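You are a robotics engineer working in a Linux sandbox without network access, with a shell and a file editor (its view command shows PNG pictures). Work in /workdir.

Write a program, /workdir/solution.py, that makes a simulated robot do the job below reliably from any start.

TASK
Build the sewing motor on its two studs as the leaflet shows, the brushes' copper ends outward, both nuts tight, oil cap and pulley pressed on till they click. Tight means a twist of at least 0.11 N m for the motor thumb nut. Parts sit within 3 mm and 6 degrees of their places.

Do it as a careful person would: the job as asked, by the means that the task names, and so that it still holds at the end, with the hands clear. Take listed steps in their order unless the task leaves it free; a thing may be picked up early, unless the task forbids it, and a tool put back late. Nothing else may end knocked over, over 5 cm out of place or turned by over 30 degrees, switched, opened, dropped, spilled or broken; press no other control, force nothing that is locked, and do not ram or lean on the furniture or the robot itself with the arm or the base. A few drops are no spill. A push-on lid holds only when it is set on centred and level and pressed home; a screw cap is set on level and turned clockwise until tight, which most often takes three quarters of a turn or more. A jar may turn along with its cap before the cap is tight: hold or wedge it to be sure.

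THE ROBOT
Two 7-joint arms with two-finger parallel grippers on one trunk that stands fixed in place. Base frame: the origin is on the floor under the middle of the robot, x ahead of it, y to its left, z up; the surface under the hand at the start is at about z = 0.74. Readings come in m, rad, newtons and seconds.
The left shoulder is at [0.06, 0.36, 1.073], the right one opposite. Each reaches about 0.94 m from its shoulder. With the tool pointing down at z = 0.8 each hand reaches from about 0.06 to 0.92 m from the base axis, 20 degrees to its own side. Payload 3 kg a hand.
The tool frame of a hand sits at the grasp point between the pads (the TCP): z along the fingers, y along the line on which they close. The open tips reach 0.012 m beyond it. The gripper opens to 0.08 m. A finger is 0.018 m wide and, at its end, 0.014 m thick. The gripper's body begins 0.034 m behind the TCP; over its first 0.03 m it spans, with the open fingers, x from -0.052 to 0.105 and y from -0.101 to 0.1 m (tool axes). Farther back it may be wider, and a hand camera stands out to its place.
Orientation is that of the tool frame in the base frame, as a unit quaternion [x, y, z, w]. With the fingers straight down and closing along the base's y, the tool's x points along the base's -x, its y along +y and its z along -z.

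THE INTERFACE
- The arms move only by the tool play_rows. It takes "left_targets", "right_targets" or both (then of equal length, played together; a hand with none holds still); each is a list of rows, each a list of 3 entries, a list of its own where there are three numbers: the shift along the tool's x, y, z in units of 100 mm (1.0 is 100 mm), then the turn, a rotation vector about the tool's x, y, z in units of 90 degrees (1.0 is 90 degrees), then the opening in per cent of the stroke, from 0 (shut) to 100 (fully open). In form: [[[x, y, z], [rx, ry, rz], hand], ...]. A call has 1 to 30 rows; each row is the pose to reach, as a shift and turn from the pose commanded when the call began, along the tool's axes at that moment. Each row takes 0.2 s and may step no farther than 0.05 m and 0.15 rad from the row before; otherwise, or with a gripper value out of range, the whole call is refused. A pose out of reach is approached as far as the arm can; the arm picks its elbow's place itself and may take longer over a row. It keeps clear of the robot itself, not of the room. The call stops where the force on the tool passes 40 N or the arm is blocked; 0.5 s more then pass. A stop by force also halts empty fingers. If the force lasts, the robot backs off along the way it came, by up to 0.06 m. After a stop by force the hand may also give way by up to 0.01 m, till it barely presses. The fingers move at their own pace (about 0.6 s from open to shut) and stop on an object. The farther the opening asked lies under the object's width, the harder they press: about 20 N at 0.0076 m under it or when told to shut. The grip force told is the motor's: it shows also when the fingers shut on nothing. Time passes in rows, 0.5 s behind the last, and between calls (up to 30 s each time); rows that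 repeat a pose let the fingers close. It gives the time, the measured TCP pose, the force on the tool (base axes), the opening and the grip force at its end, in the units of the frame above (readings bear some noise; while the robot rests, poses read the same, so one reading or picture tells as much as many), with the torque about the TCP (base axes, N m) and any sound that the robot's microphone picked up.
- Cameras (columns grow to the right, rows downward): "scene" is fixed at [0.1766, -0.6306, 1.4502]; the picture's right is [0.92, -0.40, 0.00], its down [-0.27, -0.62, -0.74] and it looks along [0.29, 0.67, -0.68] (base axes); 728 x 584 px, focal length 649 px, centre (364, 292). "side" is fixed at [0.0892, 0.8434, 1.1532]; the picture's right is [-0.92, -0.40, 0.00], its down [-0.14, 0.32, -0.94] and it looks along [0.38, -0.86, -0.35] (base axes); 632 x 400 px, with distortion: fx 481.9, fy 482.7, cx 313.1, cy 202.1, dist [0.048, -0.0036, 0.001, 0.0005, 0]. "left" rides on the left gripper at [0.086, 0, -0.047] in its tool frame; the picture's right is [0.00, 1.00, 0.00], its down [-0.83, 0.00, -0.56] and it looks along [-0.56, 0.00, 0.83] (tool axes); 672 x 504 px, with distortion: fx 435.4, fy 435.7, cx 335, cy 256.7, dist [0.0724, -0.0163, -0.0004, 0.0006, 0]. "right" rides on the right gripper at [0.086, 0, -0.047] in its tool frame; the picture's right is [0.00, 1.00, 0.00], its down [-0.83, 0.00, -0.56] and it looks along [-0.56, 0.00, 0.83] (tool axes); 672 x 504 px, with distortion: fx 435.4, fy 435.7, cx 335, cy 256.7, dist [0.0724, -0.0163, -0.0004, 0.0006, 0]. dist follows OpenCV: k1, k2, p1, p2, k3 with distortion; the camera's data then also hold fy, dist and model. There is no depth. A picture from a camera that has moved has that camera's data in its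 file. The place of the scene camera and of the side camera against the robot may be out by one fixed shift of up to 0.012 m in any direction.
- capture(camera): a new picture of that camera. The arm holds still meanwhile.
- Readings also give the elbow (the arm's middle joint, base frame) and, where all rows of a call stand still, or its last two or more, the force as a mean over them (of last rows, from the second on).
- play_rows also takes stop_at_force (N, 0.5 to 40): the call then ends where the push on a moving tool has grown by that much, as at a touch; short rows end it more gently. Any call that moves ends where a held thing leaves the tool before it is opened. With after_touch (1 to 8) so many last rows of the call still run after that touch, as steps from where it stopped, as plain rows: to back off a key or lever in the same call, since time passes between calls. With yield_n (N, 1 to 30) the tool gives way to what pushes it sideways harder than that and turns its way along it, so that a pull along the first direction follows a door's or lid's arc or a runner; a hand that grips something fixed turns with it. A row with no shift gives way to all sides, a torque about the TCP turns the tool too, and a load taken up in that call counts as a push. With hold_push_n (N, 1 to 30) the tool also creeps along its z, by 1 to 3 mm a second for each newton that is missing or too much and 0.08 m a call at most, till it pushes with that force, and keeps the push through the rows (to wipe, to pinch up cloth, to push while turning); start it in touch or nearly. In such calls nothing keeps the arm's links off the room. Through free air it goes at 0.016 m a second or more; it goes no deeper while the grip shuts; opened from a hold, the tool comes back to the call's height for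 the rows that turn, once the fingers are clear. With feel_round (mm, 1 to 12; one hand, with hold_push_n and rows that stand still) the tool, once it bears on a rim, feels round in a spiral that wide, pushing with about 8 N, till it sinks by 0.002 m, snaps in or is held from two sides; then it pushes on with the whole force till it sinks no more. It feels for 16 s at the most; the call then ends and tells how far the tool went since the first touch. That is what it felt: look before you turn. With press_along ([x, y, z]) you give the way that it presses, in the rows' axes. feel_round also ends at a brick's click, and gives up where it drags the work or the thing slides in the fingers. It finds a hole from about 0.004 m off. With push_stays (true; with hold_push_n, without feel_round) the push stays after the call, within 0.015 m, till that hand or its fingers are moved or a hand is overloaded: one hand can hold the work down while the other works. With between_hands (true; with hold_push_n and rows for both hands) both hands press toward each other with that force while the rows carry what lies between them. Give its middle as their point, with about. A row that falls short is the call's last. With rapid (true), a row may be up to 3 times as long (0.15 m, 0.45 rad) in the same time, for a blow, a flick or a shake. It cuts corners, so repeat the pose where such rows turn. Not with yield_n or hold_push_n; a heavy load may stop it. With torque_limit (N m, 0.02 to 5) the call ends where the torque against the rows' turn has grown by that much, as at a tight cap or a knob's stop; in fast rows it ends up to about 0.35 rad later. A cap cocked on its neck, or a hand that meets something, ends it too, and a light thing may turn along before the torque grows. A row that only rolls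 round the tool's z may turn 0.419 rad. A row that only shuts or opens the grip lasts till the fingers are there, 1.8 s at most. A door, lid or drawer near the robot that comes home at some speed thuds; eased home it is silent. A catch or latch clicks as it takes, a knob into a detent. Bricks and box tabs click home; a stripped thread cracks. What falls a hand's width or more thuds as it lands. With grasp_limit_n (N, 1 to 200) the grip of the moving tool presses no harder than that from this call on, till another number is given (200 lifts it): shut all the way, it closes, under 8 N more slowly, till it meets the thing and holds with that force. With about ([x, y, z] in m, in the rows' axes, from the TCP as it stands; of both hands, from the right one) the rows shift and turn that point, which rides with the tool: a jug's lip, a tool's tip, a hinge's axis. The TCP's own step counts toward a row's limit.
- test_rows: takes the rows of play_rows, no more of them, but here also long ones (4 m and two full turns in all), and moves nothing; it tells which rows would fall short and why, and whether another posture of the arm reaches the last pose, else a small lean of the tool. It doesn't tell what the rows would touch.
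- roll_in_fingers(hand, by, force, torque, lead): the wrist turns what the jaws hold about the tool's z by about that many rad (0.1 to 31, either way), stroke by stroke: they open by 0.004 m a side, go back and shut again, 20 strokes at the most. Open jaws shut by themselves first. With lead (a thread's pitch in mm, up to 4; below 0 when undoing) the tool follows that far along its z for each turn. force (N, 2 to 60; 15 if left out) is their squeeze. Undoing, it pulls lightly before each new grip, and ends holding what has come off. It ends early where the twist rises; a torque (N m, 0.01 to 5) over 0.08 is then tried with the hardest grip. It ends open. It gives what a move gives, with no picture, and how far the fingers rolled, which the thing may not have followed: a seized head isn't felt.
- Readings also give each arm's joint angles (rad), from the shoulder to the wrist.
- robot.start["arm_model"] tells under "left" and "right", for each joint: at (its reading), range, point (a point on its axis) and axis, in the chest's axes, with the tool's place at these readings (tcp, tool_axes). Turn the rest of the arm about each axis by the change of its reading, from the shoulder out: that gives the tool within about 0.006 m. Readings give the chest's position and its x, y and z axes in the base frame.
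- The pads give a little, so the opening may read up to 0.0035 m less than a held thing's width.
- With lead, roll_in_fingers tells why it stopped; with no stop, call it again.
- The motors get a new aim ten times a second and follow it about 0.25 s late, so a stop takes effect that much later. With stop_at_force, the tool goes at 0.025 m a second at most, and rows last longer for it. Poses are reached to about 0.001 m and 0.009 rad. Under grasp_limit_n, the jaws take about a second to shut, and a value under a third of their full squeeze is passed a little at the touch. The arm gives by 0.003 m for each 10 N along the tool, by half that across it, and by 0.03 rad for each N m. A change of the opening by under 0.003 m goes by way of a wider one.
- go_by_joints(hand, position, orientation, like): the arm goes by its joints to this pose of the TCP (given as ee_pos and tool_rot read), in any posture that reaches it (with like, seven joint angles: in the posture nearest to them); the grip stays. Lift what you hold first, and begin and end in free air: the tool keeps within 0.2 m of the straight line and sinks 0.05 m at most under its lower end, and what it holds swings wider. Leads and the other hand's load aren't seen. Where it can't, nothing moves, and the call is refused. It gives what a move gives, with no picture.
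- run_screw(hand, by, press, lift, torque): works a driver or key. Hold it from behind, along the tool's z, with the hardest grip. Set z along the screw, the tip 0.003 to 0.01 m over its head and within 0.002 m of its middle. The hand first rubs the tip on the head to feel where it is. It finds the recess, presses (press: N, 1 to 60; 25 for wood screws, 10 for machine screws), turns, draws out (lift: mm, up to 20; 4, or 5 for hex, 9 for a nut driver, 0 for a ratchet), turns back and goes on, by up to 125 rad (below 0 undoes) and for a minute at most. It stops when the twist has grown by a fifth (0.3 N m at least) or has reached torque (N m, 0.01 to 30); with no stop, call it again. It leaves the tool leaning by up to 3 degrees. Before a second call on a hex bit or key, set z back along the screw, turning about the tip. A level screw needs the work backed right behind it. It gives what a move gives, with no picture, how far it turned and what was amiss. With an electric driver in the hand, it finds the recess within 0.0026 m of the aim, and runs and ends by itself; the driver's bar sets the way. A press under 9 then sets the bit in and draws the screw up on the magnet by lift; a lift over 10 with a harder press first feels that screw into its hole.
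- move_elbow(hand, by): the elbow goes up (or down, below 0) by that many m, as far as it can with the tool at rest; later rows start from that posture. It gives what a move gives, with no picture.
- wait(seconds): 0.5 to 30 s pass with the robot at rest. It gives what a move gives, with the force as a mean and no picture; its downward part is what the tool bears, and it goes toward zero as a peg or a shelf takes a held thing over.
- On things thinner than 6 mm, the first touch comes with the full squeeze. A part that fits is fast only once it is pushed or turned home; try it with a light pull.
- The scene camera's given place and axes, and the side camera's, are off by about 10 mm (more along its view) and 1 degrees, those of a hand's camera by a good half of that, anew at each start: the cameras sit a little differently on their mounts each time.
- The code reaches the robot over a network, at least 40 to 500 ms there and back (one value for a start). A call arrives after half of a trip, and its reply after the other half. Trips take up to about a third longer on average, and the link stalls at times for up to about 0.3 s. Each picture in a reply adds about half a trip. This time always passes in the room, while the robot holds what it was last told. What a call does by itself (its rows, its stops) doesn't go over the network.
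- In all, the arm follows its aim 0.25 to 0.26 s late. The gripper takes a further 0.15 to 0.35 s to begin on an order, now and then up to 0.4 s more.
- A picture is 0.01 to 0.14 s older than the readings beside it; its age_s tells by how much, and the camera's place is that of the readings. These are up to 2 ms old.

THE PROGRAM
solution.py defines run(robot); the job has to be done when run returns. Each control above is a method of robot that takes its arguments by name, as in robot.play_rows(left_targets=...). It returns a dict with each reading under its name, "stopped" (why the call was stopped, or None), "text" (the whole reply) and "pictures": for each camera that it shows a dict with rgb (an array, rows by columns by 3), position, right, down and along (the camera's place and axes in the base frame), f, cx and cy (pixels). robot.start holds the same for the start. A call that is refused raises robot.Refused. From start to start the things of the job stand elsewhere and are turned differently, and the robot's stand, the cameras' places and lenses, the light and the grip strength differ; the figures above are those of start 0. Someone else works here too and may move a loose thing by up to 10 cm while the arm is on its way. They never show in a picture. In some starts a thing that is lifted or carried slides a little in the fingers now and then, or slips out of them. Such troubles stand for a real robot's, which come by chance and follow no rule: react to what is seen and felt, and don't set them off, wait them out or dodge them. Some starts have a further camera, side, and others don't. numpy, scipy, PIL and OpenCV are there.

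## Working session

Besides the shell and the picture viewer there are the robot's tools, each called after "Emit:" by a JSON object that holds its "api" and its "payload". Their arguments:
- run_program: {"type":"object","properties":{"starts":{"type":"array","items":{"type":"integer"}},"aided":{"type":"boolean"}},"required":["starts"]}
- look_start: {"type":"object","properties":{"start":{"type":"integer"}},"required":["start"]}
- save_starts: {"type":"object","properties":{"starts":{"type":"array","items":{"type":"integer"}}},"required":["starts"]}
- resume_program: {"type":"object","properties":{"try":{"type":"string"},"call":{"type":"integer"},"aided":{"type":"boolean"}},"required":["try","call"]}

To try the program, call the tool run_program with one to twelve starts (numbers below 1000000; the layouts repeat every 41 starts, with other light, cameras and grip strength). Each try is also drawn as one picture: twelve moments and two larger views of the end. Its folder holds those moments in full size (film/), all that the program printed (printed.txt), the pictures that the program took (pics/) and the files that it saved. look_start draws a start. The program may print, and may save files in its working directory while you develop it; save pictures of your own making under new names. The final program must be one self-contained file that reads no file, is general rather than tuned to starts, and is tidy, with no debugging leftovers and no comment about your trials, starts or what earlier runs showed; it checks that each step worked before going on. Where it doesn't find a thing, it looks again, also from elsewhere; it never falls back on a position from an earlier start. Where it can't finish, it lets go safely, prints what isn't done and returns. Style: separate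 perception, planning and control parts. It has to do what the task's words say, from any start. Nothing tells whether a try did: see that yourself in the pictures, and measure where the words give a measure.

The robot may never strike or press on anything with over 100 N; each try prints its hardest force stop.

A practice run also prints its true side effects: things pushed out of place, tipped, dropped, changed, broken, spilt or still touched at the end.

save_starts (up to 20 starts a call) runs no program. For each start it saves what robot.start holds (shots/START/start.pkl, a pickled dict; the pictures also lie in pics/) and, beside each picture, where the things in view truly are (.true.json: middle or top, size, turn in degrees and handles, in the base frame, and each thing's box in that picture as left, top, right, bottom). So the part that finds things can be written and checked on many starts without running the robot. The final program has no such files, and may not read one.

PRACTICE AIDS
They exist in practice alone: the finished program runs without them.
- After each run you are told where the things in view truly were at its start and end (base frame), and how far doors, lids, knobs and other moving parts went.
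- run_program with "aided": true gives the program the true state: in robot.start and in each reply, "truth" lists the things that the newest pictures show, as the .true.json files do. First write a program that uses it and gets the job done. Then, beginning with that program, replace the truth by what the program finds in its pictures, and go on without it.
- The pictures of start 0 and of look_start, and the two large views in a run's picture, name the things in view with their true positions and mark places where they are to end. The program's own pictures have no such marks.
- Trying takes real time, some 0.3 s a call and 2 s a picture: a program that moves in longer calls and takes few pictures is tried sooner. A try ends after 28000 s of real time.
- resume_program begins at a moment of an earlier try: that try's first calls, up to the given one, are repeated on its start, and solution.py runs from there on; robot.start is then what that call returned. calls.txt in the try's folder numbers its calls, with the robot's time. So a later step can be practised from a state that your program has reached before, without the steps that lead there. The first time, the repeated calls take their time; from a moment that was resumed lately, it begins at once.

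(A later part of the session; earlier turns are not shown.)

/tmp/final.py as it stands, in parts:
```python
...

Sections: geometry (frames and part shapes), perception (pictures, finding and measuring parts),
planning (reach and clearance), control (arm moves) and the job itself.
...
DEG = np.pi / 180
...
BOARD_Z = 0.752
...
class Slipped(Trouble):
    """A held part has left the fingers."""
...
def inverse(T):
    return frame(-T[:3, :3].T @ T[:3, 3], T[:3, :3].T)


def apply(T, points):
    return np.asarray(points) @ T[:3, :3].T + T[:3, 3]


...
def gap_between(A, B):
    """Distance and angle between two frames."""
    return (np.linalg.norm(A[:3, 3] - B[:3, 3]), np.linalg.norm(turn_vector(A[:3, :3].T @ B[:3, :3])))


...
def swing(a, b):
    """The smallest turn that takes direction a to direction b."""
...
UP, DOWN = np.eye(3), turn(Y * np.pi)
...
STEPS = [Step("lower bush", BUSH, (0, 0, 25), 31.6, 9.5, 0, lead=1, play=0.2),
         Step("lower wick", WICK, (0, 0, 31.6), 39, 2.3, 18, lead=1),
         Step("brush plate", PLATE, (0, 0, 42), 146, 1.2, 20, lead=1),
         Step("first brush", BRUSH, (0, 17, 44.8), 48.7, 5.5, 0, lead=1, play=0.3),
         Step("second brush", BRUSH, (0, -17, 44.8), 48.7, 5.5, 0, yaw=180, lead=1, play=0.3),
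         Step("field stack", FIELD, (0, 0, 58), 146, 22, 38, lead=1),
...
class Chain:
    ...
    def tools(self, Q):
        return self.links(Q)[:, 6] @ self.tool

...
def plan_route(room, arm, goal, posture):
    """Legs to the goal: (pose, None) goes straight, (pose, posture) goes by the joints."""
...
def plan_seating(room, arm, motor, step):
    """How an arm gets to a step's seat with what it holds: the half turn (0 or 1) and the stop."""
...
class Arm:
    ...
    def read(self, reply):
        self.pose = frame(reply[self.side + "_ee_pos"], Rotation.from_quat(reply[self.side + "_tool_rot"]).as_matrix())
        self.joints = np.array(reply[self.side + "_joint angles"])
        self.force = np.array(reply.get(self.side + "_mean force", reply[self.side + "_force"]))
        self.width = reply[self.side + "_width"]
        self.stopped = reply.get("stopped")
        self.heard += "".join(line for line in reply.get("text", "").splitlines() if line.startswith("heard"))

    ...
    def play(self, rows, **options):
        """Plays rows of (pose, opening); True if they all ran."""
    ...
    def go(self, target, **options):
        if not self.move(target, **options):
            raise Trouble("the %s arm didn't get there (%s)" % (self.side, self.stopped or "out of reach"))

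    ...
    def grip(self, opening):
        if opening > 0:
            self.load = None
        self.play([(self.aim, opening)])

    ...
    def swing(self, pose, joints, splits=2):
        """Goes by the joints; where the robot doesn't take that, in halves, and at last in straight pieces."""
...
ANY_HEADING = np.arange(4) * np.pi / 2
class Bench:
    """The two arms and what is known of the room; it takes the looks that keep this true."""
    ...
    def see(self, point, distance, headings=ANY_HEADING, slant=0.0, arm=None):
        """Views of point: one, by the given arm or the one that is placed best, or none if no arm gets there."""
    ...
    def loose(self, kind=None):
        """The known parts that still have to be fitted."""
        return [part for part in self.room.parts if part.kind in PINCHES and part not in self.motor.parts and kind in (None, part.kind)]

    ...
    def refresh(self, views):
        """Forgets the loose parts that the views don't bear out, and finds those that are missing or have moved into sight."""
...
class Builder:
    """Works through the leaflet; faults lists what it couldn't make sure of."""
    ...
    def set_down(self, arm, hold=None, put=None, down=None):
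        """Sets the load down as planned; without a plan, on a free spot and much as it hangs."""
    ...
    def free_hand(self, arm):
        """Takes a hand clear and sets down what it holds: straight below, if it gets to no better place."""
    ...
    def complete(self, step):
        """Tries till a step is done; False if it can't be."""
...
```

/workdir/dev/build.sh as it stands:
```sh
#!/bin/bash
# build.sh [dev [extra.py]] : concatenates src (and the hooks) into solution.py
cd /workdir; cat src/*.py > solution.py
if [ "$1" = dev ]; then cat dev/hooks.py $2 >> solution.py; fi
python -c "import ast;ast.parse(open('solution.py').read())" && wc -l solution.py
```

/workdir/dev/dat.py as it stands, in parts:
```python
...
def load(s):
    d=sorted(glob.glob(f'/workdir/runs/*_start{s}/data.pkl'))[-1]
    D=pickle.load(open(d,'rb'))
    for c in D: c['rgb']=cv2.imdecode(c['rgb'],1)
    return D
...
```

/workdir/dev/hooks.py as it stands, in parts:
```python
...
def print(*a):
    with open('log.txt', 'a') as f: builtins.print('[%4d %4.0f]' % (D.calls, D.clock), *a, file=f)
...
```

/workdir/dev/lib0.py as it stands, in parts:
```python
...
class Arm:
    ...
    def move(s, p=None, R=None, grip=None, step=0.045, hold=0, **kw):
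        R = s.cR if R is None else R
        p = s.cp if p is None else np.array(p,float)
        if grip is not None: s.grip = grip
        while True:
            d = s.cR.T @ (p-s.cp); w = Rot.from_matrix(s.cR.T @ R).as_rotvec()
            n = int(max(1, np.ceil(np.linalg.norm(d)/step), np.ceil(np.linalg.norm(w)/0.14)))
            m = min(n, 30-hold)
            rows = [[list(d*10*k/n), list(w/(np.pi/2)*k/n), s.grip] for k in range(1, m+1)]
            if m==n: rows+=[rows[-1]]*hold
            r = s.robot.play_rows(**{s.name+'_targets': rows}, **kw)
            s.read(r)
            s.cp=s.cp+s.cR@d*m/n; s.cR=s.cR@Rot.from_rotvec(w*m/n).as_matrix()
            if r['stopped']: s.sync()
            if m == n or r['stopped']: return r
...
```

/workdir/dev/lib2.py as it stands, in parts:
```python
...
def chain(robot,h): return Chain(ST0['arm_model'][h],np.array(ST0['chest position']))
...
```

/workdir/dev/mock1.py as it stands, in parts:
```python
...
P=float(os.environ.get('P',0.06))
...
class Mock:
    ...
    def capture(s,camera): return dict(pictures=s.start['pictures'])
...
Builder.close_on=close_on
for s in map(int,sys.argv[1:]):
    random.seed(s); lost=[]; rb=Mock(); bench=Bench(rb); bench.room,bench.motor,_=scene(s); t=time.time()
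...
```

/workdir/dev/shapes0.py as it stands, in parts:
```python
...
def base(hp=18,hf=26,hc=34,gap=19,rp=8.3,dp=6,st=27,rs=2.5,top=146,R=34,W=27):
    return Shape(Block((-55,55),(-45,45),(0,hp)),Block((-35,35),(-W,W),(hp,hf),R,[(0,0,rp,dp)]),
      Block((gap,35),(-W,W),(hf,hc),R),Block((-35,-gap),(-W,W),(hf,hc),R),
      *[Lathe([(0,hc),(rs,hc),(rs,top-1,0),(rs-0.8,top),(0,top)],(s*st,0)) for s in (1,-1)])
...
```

```bash
cd /workdir; for d in runs/029*; do echo $d $(grep "END" $d/log.txt) $(stat -c %y $d/looks/$(ls $d/looks | head -1) | cut -c12-19) $(stat -c %y $d/log.txt | cut -c12-19) looks $(ls $d/looks | wc -l); done; sed -n 1,60p runs/029_start141/log.txt | cut -c1-200
```

```text
runs/029_start124 [ 378 604] END real 900 cpu 137 03:51:09 04:06:08 looks 73
runs/029_start125 [ 270 421] END real 642 cpu 54 03:52:26 04:03:08 looks 51
runs/029_start126 [1073 1456] END real 2745 cpu 134 03:51:09 04:36:51 looks 135
runs/029_start127 [ 518 950] END real 1224 cpu 131 03:51:47 04:12:09 looks 106
runs/029_start128 [ 198 320] END real 577 cpu 60 03:51:48 04:01:27 looks 45
runs/029_start141 [ 829 1544] END real 3000 cpu 127 03:52:27 04:42:28 looks 129
runs/029_start142 [ 746 1440] END real 1904 cpu 182 03:51:47 04:23:31 looks 149
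runs/029_start143 [ 848 1596] END real 3284 cpu 126 03:51:48 04:46:31 looks 134
runs/029_start151 [ 954 1666] END real 3550 cpu 129 03:51:09 04:50:19 looks 145
runs/029_start155 [ 313 581] END real 822 cpu 63 03:51:09 04:04:51 looks 58
runs/029_start160 [1111 1930] END real 3497 cpu 143 03:52:28 04:50:43 looks 156
[  58   95]   found motor base at [455.  -59.8  73.1] tilt 0 yaw 90 m0.00 truth-[-0.  -0.2 -0.1] tilt0
[  58   95]   found field stack at [258.9 -52.8  21.3] tilt 19 yaw 27 m0.62 truth-[ 0.1 -0.2  0.7] tilt19
[  58   95]   found armature at [415.1 278.7  16.9] tilt 90 yaw -141 m0.39 truth-[-0.1  0.3  1.1] tilt88
[  58   95]   found upper shield at [ 493.8 -194.5   12.3] tilt 0 yaw 112 m0.49 truth-[ 0.2 -0.5 -0.3] tilt0
[  58   95]   found brush plate at [337.6 252.2   8. ] tilt 0 yaw 170 m0.73 truth-[ 0.4 -0.2  0. ] tilt0
[  58   95]   found carbon brush at [253.  280.9  -6.1] tilt 0 yaw 178 m0.71 truth-[-0.   0.1  0.1] tilt0
[  58   95]   found bearing bush at [353.7 163.2   7. ] tilt 0 yaw -0 m0.67 truth-[ 0.3 -0.2 -0. ] tilt0
[  58   95]   found oil cap at [ 473.3 -446.8    5. ] tilt 0 yaw -2 m0.66 truth-[-0.3 -0.2 -0. ] tilt0
[  58   95]   found thumb nut at [ 371.  -376.9    7. ] tilt 0 yaw 0 m0.63 
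[  58   95]   found thumb nut at [ 284.  -174.7    7. ] tilt 0 yaw 0 m0.60 
[  58   95]   found bearing bush at [ 309.1 -121.9    7. ] tilt 0 yaw 1 m0.59 truth-[-0.1 -0.1 -0. ] tilt0
[  58   95]   found carbon brush at [561.4  26.6   5.9] tilt 0 yaw -104 m0.55 truth-[0.6 0.4 0.1] tilt0
[  58   95] == lower bush real 266
[  58   95]   plan right bearing bush lean -0 head 45 c0.2 open+14  
[  62  130]   resight bearing bush at [354.  163.2   7. ] tilt 0 yaw -0 m0.73 truth-[ 0.  -0.2 -0. ] tilt0 moved [ 0.3 -0.1  0. ]
[  66  138]   settled in 1: left [ 0.5 -0.3]
[  69  140]   gripped w14.6 in hand [ 1.   0.1 21.7] vs [ 1.1 -0.4 21.7] m0.48 grip 27.1 truth-[-0.3  0.2 -0. ] tilt0
[  74  149]   load m0.63 w14.6  truth-[0.5 0.3 0.5] tilt1
[  74  149]   miss(tool) [-0.2  0.5] z194.2 pose-aim [ 0.2 -0.6  0.3] base [455.  -60.1] 90.13 m0.57  F [ 0.02  0.21 -0.13]
[  78  159]   load m0.47 w14.6  truth-[-0.4 -0.2 -0.4] tilt1
[  78  159]   miss(tool) [1.4 0.2] z59.1 pose-aim [-1.1 -1.  -0.6] base [455.2 -60.2] 90.02 m0.35  F [-0.01 -0.01 -0.23]
[  79  161]   settled in 1: left [0.2 0.1]
[  81  162]   load m0.45 w14.6  truth-[-0.2 -0.  -0.3] tilt1
[  81  162]   miss(tool) [0.2 0.2] z59.0 pose-aim [-0.7 -0.5 -0.5] base [455.  -60.2] 90.04 m0.37  F [0.28 0.04 0.15]
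[  86  171]   seated bearing bush at [454.8 -60.3  32.1] tilt 0 yaw 90 m0.51 truth-[ 0.2  0.3 -0.1] tilt0 off [-0.2 -0.   0.1]
[  86  171] == lower wick real 349
[  86  171]   plan right oil wick lean 0 head -60 c0.2 open+14  
[  90  176]   resight oil wick at [329.9 126.1   9.4] tilt 0 yaw 6 m0.68 truth-[ 0.1 -0.1 -0.4] tilt0 moved [ 0. -0. -0.]
[  94  183]   settled in 1: left [-0.3 -0.3]
[  97  186]   gripped w26.8 in hand [-0.5 -0.  15.3] vs [ 0.5 -0.4 15.3] m0.51 grip 26.7 truth-[ 0.9 -0.8  0.6] tilt1
[ 102  193]   load m0.49 w26.8  truth-[ 0.6 -1.   0.2] tilt1
[ 102  193]   miss(tool) [1.1 0.5] z187.7 pose-aim [-0.1 -0.4 -0.4] base [455.1 -60. ] 90.14 m0.57  F [-0.14 -0.13 -0.11]
[ 106  202]   load m0.53 w26.8  truth-[ 0.3 -1.4  0.9] tilt1
[ 106  202]   miss(tool) [0.5 0.9] z60.0 pose-aim [-0.6 -1.2 -1.5] base [455. -60.] 89.99 m0.34  F [-0.26  0.   -0.12]
[ 107  205]   settled in 1: left [0.4 0.3]
[ 112  212]   seated oil wick at [454.8 -60.   35.4] tilt 1 yaw 90 m0.71 truth-[ 0.2 -0.  -0.4] tilt0 off [-0.2  0.2  0.5]
[ 112  212] == brush plate real 397
[ 112  212]   plan right brush plate lean -0 head -10 c0.8 open+14  
[ 116  217]   resight brush plate at [337.7 252.1   8. ] tilt 0 yaw 170 m0.55 truth-[ 0.3 -0.1  0. ] tilt0 moved [ 0.1 -0.1  0. ]
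[ 122  226]   gripped w53.8 in hand [ 1.   0.1 12.7] vs [ 1.  -0.5 12.7] m0.38 grip 27.1 truth-[ 0.4 -0.4  0. ] tilt0
[ 127  234]   load m0.50 w53.8  truth-[ 0.5 -0.4 -0.4] tilt0
[ 127  234]   miss(tool) [-0.6  0.4] z186.1 pose-aim [ 0.  -0.6  0.1] base [455.1 -60. ] 90.11 m0.54  F [ 0.09 -0.17 -0.21]
[ 131  239]   load m0.51 w53.8  truth-[ 0.5 -0.1  0.1] tilt0
[ 131  239]   miss(tool) [ 0.3 -0.5] z161.6 pose-aim [-0.1  0.   0.1] base [455.1 -60.1] 90.16 m0.50  F [-0.27 -0.03 -0.33]
[ 132  245]   pushed True in 1 short -1.0 F [1.4 2.1 0.3]
[ 137  252]   seated brush plate at [454.9 -60.6  50.1] tilt 0 yaw 90 m0.59 truth-[ 0.1  0.6 -0.1] tilt0 off [-0.4 -0.3  0.1]
[ 137  252] == first brush real 458
[ 137  252]   plan right carbon brush lean 30 head 178 c3.0 open+14  PUT lean 30 tilt 0 at [401.8 131.3]
[ 142  262]   resight carbon brush at [253.2 281.   -6.1] tilt 0 yaw 177 m0.69 truth-[-0.2 -0.   0.1] tilt0 moved [0.2 0.1 0. ]
[ 147  270]   settled in 2: left [ 0.6 -0.3]
[ 150  272]   gripped w14.8 in hand [-5.9  0.2 14. ] vs [-6.  -0.2 14. ] m0.66 grip 26.5 truth-[-0.2 -0.5  0.1] tilt0
[ 151  274]   > set_down
[ 156  280]   load m0.68 w14.8  truth-[ 0.4 -0.2  0.1] tilt0
[ 158  284]     . play_rows z15.2 F [-0.3  0.   0.4] T [-0.02  0.01  0.05] stopped in row 5 (right hand): FORCE;  lies on the row's line, as far along as t
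[ 160  287] == first brush real 498
[ 160  287]   plan right carbon brush lean 0 head -152 c0.2 open+14  
[ 163  291]   resight carbon brush at [402.1 130.9   5.9] tilt 0 yaw -151 m0.56 truth-[-0.1  0.1  0.1] tilt0 moved [ 0.2 -0.4  0. ]
[ 167  298]   settled in 1: left [0.1 0.4]
[ 170  301]   gripped w14.6 in hand [ 0.4  0.3 17.9] vs [ 1.   0.3 17.9] m0.47 grip 27.0 truth-[-0.6 -0.2  0.1] tilt0
[ 175  310]   load m0.66 w14.6  truth-[0.2 0.5 0.5] tilt0
```

```bash
cd /workdir; export OMP_NUM_THREADS=1 OPENBLAS_NUM_THREADS=1; cat > dev/x6.py <<'E'
import random
try: START = int(os.getcwd().split('start')[-1])
except ValueError: START = -1
DROPPERS = (199, 200, 201, 202, 203)
D.limit = 3700
KEY = {'thumb nut': 'nut', 'upper shield': 'upper end', 'oil wick': 'wick', 'stud sleeve': 'sleeve', 'thrust washer': 'washer', 'oil cap': 'cap'}
def drop_on_way(self, arm, step):
    seat = plan_seating(self.room, arm, self.motor, step)[1]
    legs = plan_route(self.room, arm, seat.hover, seat.posture)
    free, f = arm.load.width + 0.008, random.random(); kind = arm.load.kind; speed = 0
    D.spare = [p.middle for p in self.bench.loose() if p.kind is kind]
    if random.random() > 0.2:
        for pose, joints in legs:
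            if joints is None: arm.go(pose); continue
            q0 = arm.joints.copy(); at = lambda s: q0 + s * (joints - q0)
            Q = np.array([at(s) for s in np.linspace(0, 1, 400)]); P = arm.chain.tools(Q)
            pace = 0.04 * max(0.2, np.sin(np.pi * f)); ks = [int(f * 399)]
            def nxt(k, d):
                j = k
                while 0 <= j + d < 400 and gap_between(P[k], P[j + d])[0] < pace and gap_between(P[k], P[j + d])[1] < 0.13: j += d
                return j
            for _ in range(3): ks = [nxt(ks[0], -1)] + ks
            for _ in range(3): ks = ks + [nxt(ks[-1], 1)]
            if ks[0] > 3: arm.swing(P[ks[0]], Q[ks[0]])
            else: arm.go(P[ks[0]])
            speed = gap_between(P[ks[3]], P[ks[4]])[0] / 0.2
            arm.load = None
            arm.play([(P[k], 0 if n < 2 else min(free, 0.08)) for n, k in enumerate(ks[1:])])
            break
    if arm.load: arm.grip(min(free, 0.08))
    D.drop = dict(kind=kind, at=arm.pose[:3, 3].copy(), speed=speed, call=D.calls)
    raise Slipped('the %s was dropped' % kind.name, arm.pose[:3, 3])
if START in DROPPERS:
    D.limit = 3300; D.spare = []; D.drop = None; D.drops = 0
    def drop_fit(self, arm, step):
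        if D.drops: print('RECOVERED', step.name)
        if D.drops and random.random() < 0.6 or D.drops > 2: return self.set_down(arm)
        D.drops += 1
        drop_on_way(self, arm, step)
    Builder.fit = drop_fit
    _loose = Bench.loose
    Bench.loose = lambda s, kind=None: [p for p in _loose(s, kind) if kind is None or all(np.linalg.norm(p.middle - q) > 0.008 for q in D.spare)]
    Builder.searches = lambda s: iter([functools.partial(s.bench.look_everywhere, 0)])
    _near = Bench.look_near
    def near3(self, place):
        drop, D.drop = D.drop, None
        if not drop: return _near(self, place)
        point, views, seen, calls, got = np.array([*place[:2], BOARD_Z]), [], {}, [], 0
        away = np.arctan2(*(point - self.motor.base.middle)[1::-1]); kind = drop['kind']
        for headings, slant in ((ANY_HEADING, 0), ([away + 60 * DEG], 26), ([away - 60 * DEG], 26)):
            new = self.see(point, 0.32, headings, slant * DEG); views += new; calls += [D.calls] * len(new)
            for t in D.truth: seen[t['name'], tuple(t['centre'])] = t
            if not got:
                self.refresh(views); got = len(views) * bool(self.loose(kind))
        mine = lambda: [t for t in seen.values() if KEY.get(kind.name, kind.name) in t['name'] and 'stand' not in t['name'] and all(np.linalg.norm(np.array(t['centre']) - q) > 0.01 for q in D.spare)]
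        if not mine():
            for c in self.arms[0].robot.start['pictures']:
                for t in self.arms[0].robot.capture(camera=c).get('truth', []): seen[t['name'], tuple(t['centre'])] = t
        t = (mine() or [None])[-1]; b = inverse(self.motor.base.pose)
        print('DROP', kind.name, 'from h%.0f v%.2f motor %.0f' % (1e3 * (drop['at'][2] - BOARD_Z), drop['speed'], 1e3 * np.linalg.norm(apply(b, drop['at'])[:2])), 'looks', calls,
              'TRUE went %.0f z%.0f tilt %d base %s' % (1e3 * np.linalg.norm((t['centre'] - drop['at'])[:2]), 1e3 * (t['centre'][2] - BOARD_Z), t['tilt'], mm(apply(b, t['centre']))[:2]) if t else 'NOTRUTH', 'FOUND%d' % got, [desc(p) for p in self.loose(kind)])
        os.makedirs('drops', exist_ok=True); dump(dict(drop, looks=calls, true=t, spare=D.spare, all=list(seen.values())), 'drops/%04d.pkl' % drop['call'])
    Bench.look_near = near3
    def build(bench):
        random.seed(START); builder = Builder(bench); lost = []
        while True:
            steps = list(STEPS); random.shuffle(steps)
            for step in steps:
                D.spare = []; D.drops = 0
                if bench.loose(step.kind) and lost.count(step.kind) < sum(s.kind is step.kind for s in STEPS):
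                    if not builder.complete(step):
                        print('GAVE UP', step.name); lost.append(step.kind)
                        for arm in bench.arms:
                            try: builder.free_hand(arm)
                            except Trouble as e: print(e)
E
bash dev/build.sh dev dev/x6.py; cat src/*.py >/tmp/final.py; python dev/names.py /tmp/final.py
cat > /tmp/mk2.py <<'E'
src=open('/workdir/dev/mock1.py').read()
pre,post=src.split("for s in map(int,sys.argv[1:]):")
exec(pre)
class D: calls=0; truth=[]
def dump(*a): pass
def desc(p): return p.kind.name
def mm(v): return v
x=open('/workdir/dev/x6.py').read().replace('START = -1','START = 200').replace('while True:','for _ in range(1):')
Mock.capture=lambda s,camera: dict(pictures=s.start['pictures'])
os.chdir('/tmp'); exec(x)
exec("for s in map(int,sys.argv[1:]):"+post)
E
P=0.01 timeout 300 python /tmp/mk2.py 41 2>&1 | cut -c1-170 | head -40
```

```text
2791 solution.py
undefined []
unused ['run']
attrs set, never read set()
plan_shift unused {'down'}
edges unused {'eye'}
==== 41
pulley: the pulley was dropped
   refound pulley 90
DROP pulley from h191 v0.18 motor 0 looks [0, 0, 0] NOTRUTH FOUND1 ['pulley']
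RECOVERED pulley
pulley: the pulley was dropped
   refound pulley 180
DROP pulley from h58 v0.00 motor 234 looks [0, 0, 0] NOTRUTH FOUND1 ['pulley']
RECOVERED pulley
field stack: the field stack was dropped
   refound field stack 90
DROP field stack from h183 v0.10 motor 169 looks [0, 0, 0] NOTRUTH FOUND1 ['field stack']
RECOVERED field stack
first sleeve: the stud sleeve was dropped
   refound stud sleeve 0
DROP stud sleeve from h69 v0.00 motor 278 looks [0, 0, 0] NOTRUTH FOUND1 ['stud sleeve']
RECOVERED first sleeve
first sleeve: the stud sleeve was dropped
   refound stud sleeve 90
DROP stud sleeve from h188 v0.10 motor 27 looks [0, 0, 0] NOTRUTH FOUND1 ['stud sleeve']
RECOVERED first sleeve
first sleeve: the stud sleeve was dropped
   refound stud sleeve 0
DROP stud sleeve from h180 v0.11 motor 42 looks [0, 0, 0] NOTRUTH FOUND1 ['stud sleeve']
RECOVERED first sleeve
upper wick: the oil wick was dropped
   refound oil wick 0
DROP oil wick from h69 v0.00 motor 172 looks [0, 0, 0] NOTRUTH FOUND1 ['oil wick']
RECOVERED upper wick
second nut: the thumb nut was dropped
   refound thumb nut 90
DROP thumb nut from h190 v0.13 motor 26 looks [0, 0, 0] NOTRUTH FOUND1 ['thumb nut']
RECOVERED second nut
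second nut: the thumb nut was dropped
   refound thumb nut 90
DROP thumb nut from h57 v0.00 motor 178 looks [0, 0, 0] NOTRUTH FOUND1 ['thumb nut']
RECOVERED second nut
thrust washer: the thrust washer was dropped
   refound thrust washer 0
DROP thrust washer from h167 v0.18 motor 42 looks [0, 0, 0] NOTRUTH FOUND1 ['thrust washer']
```

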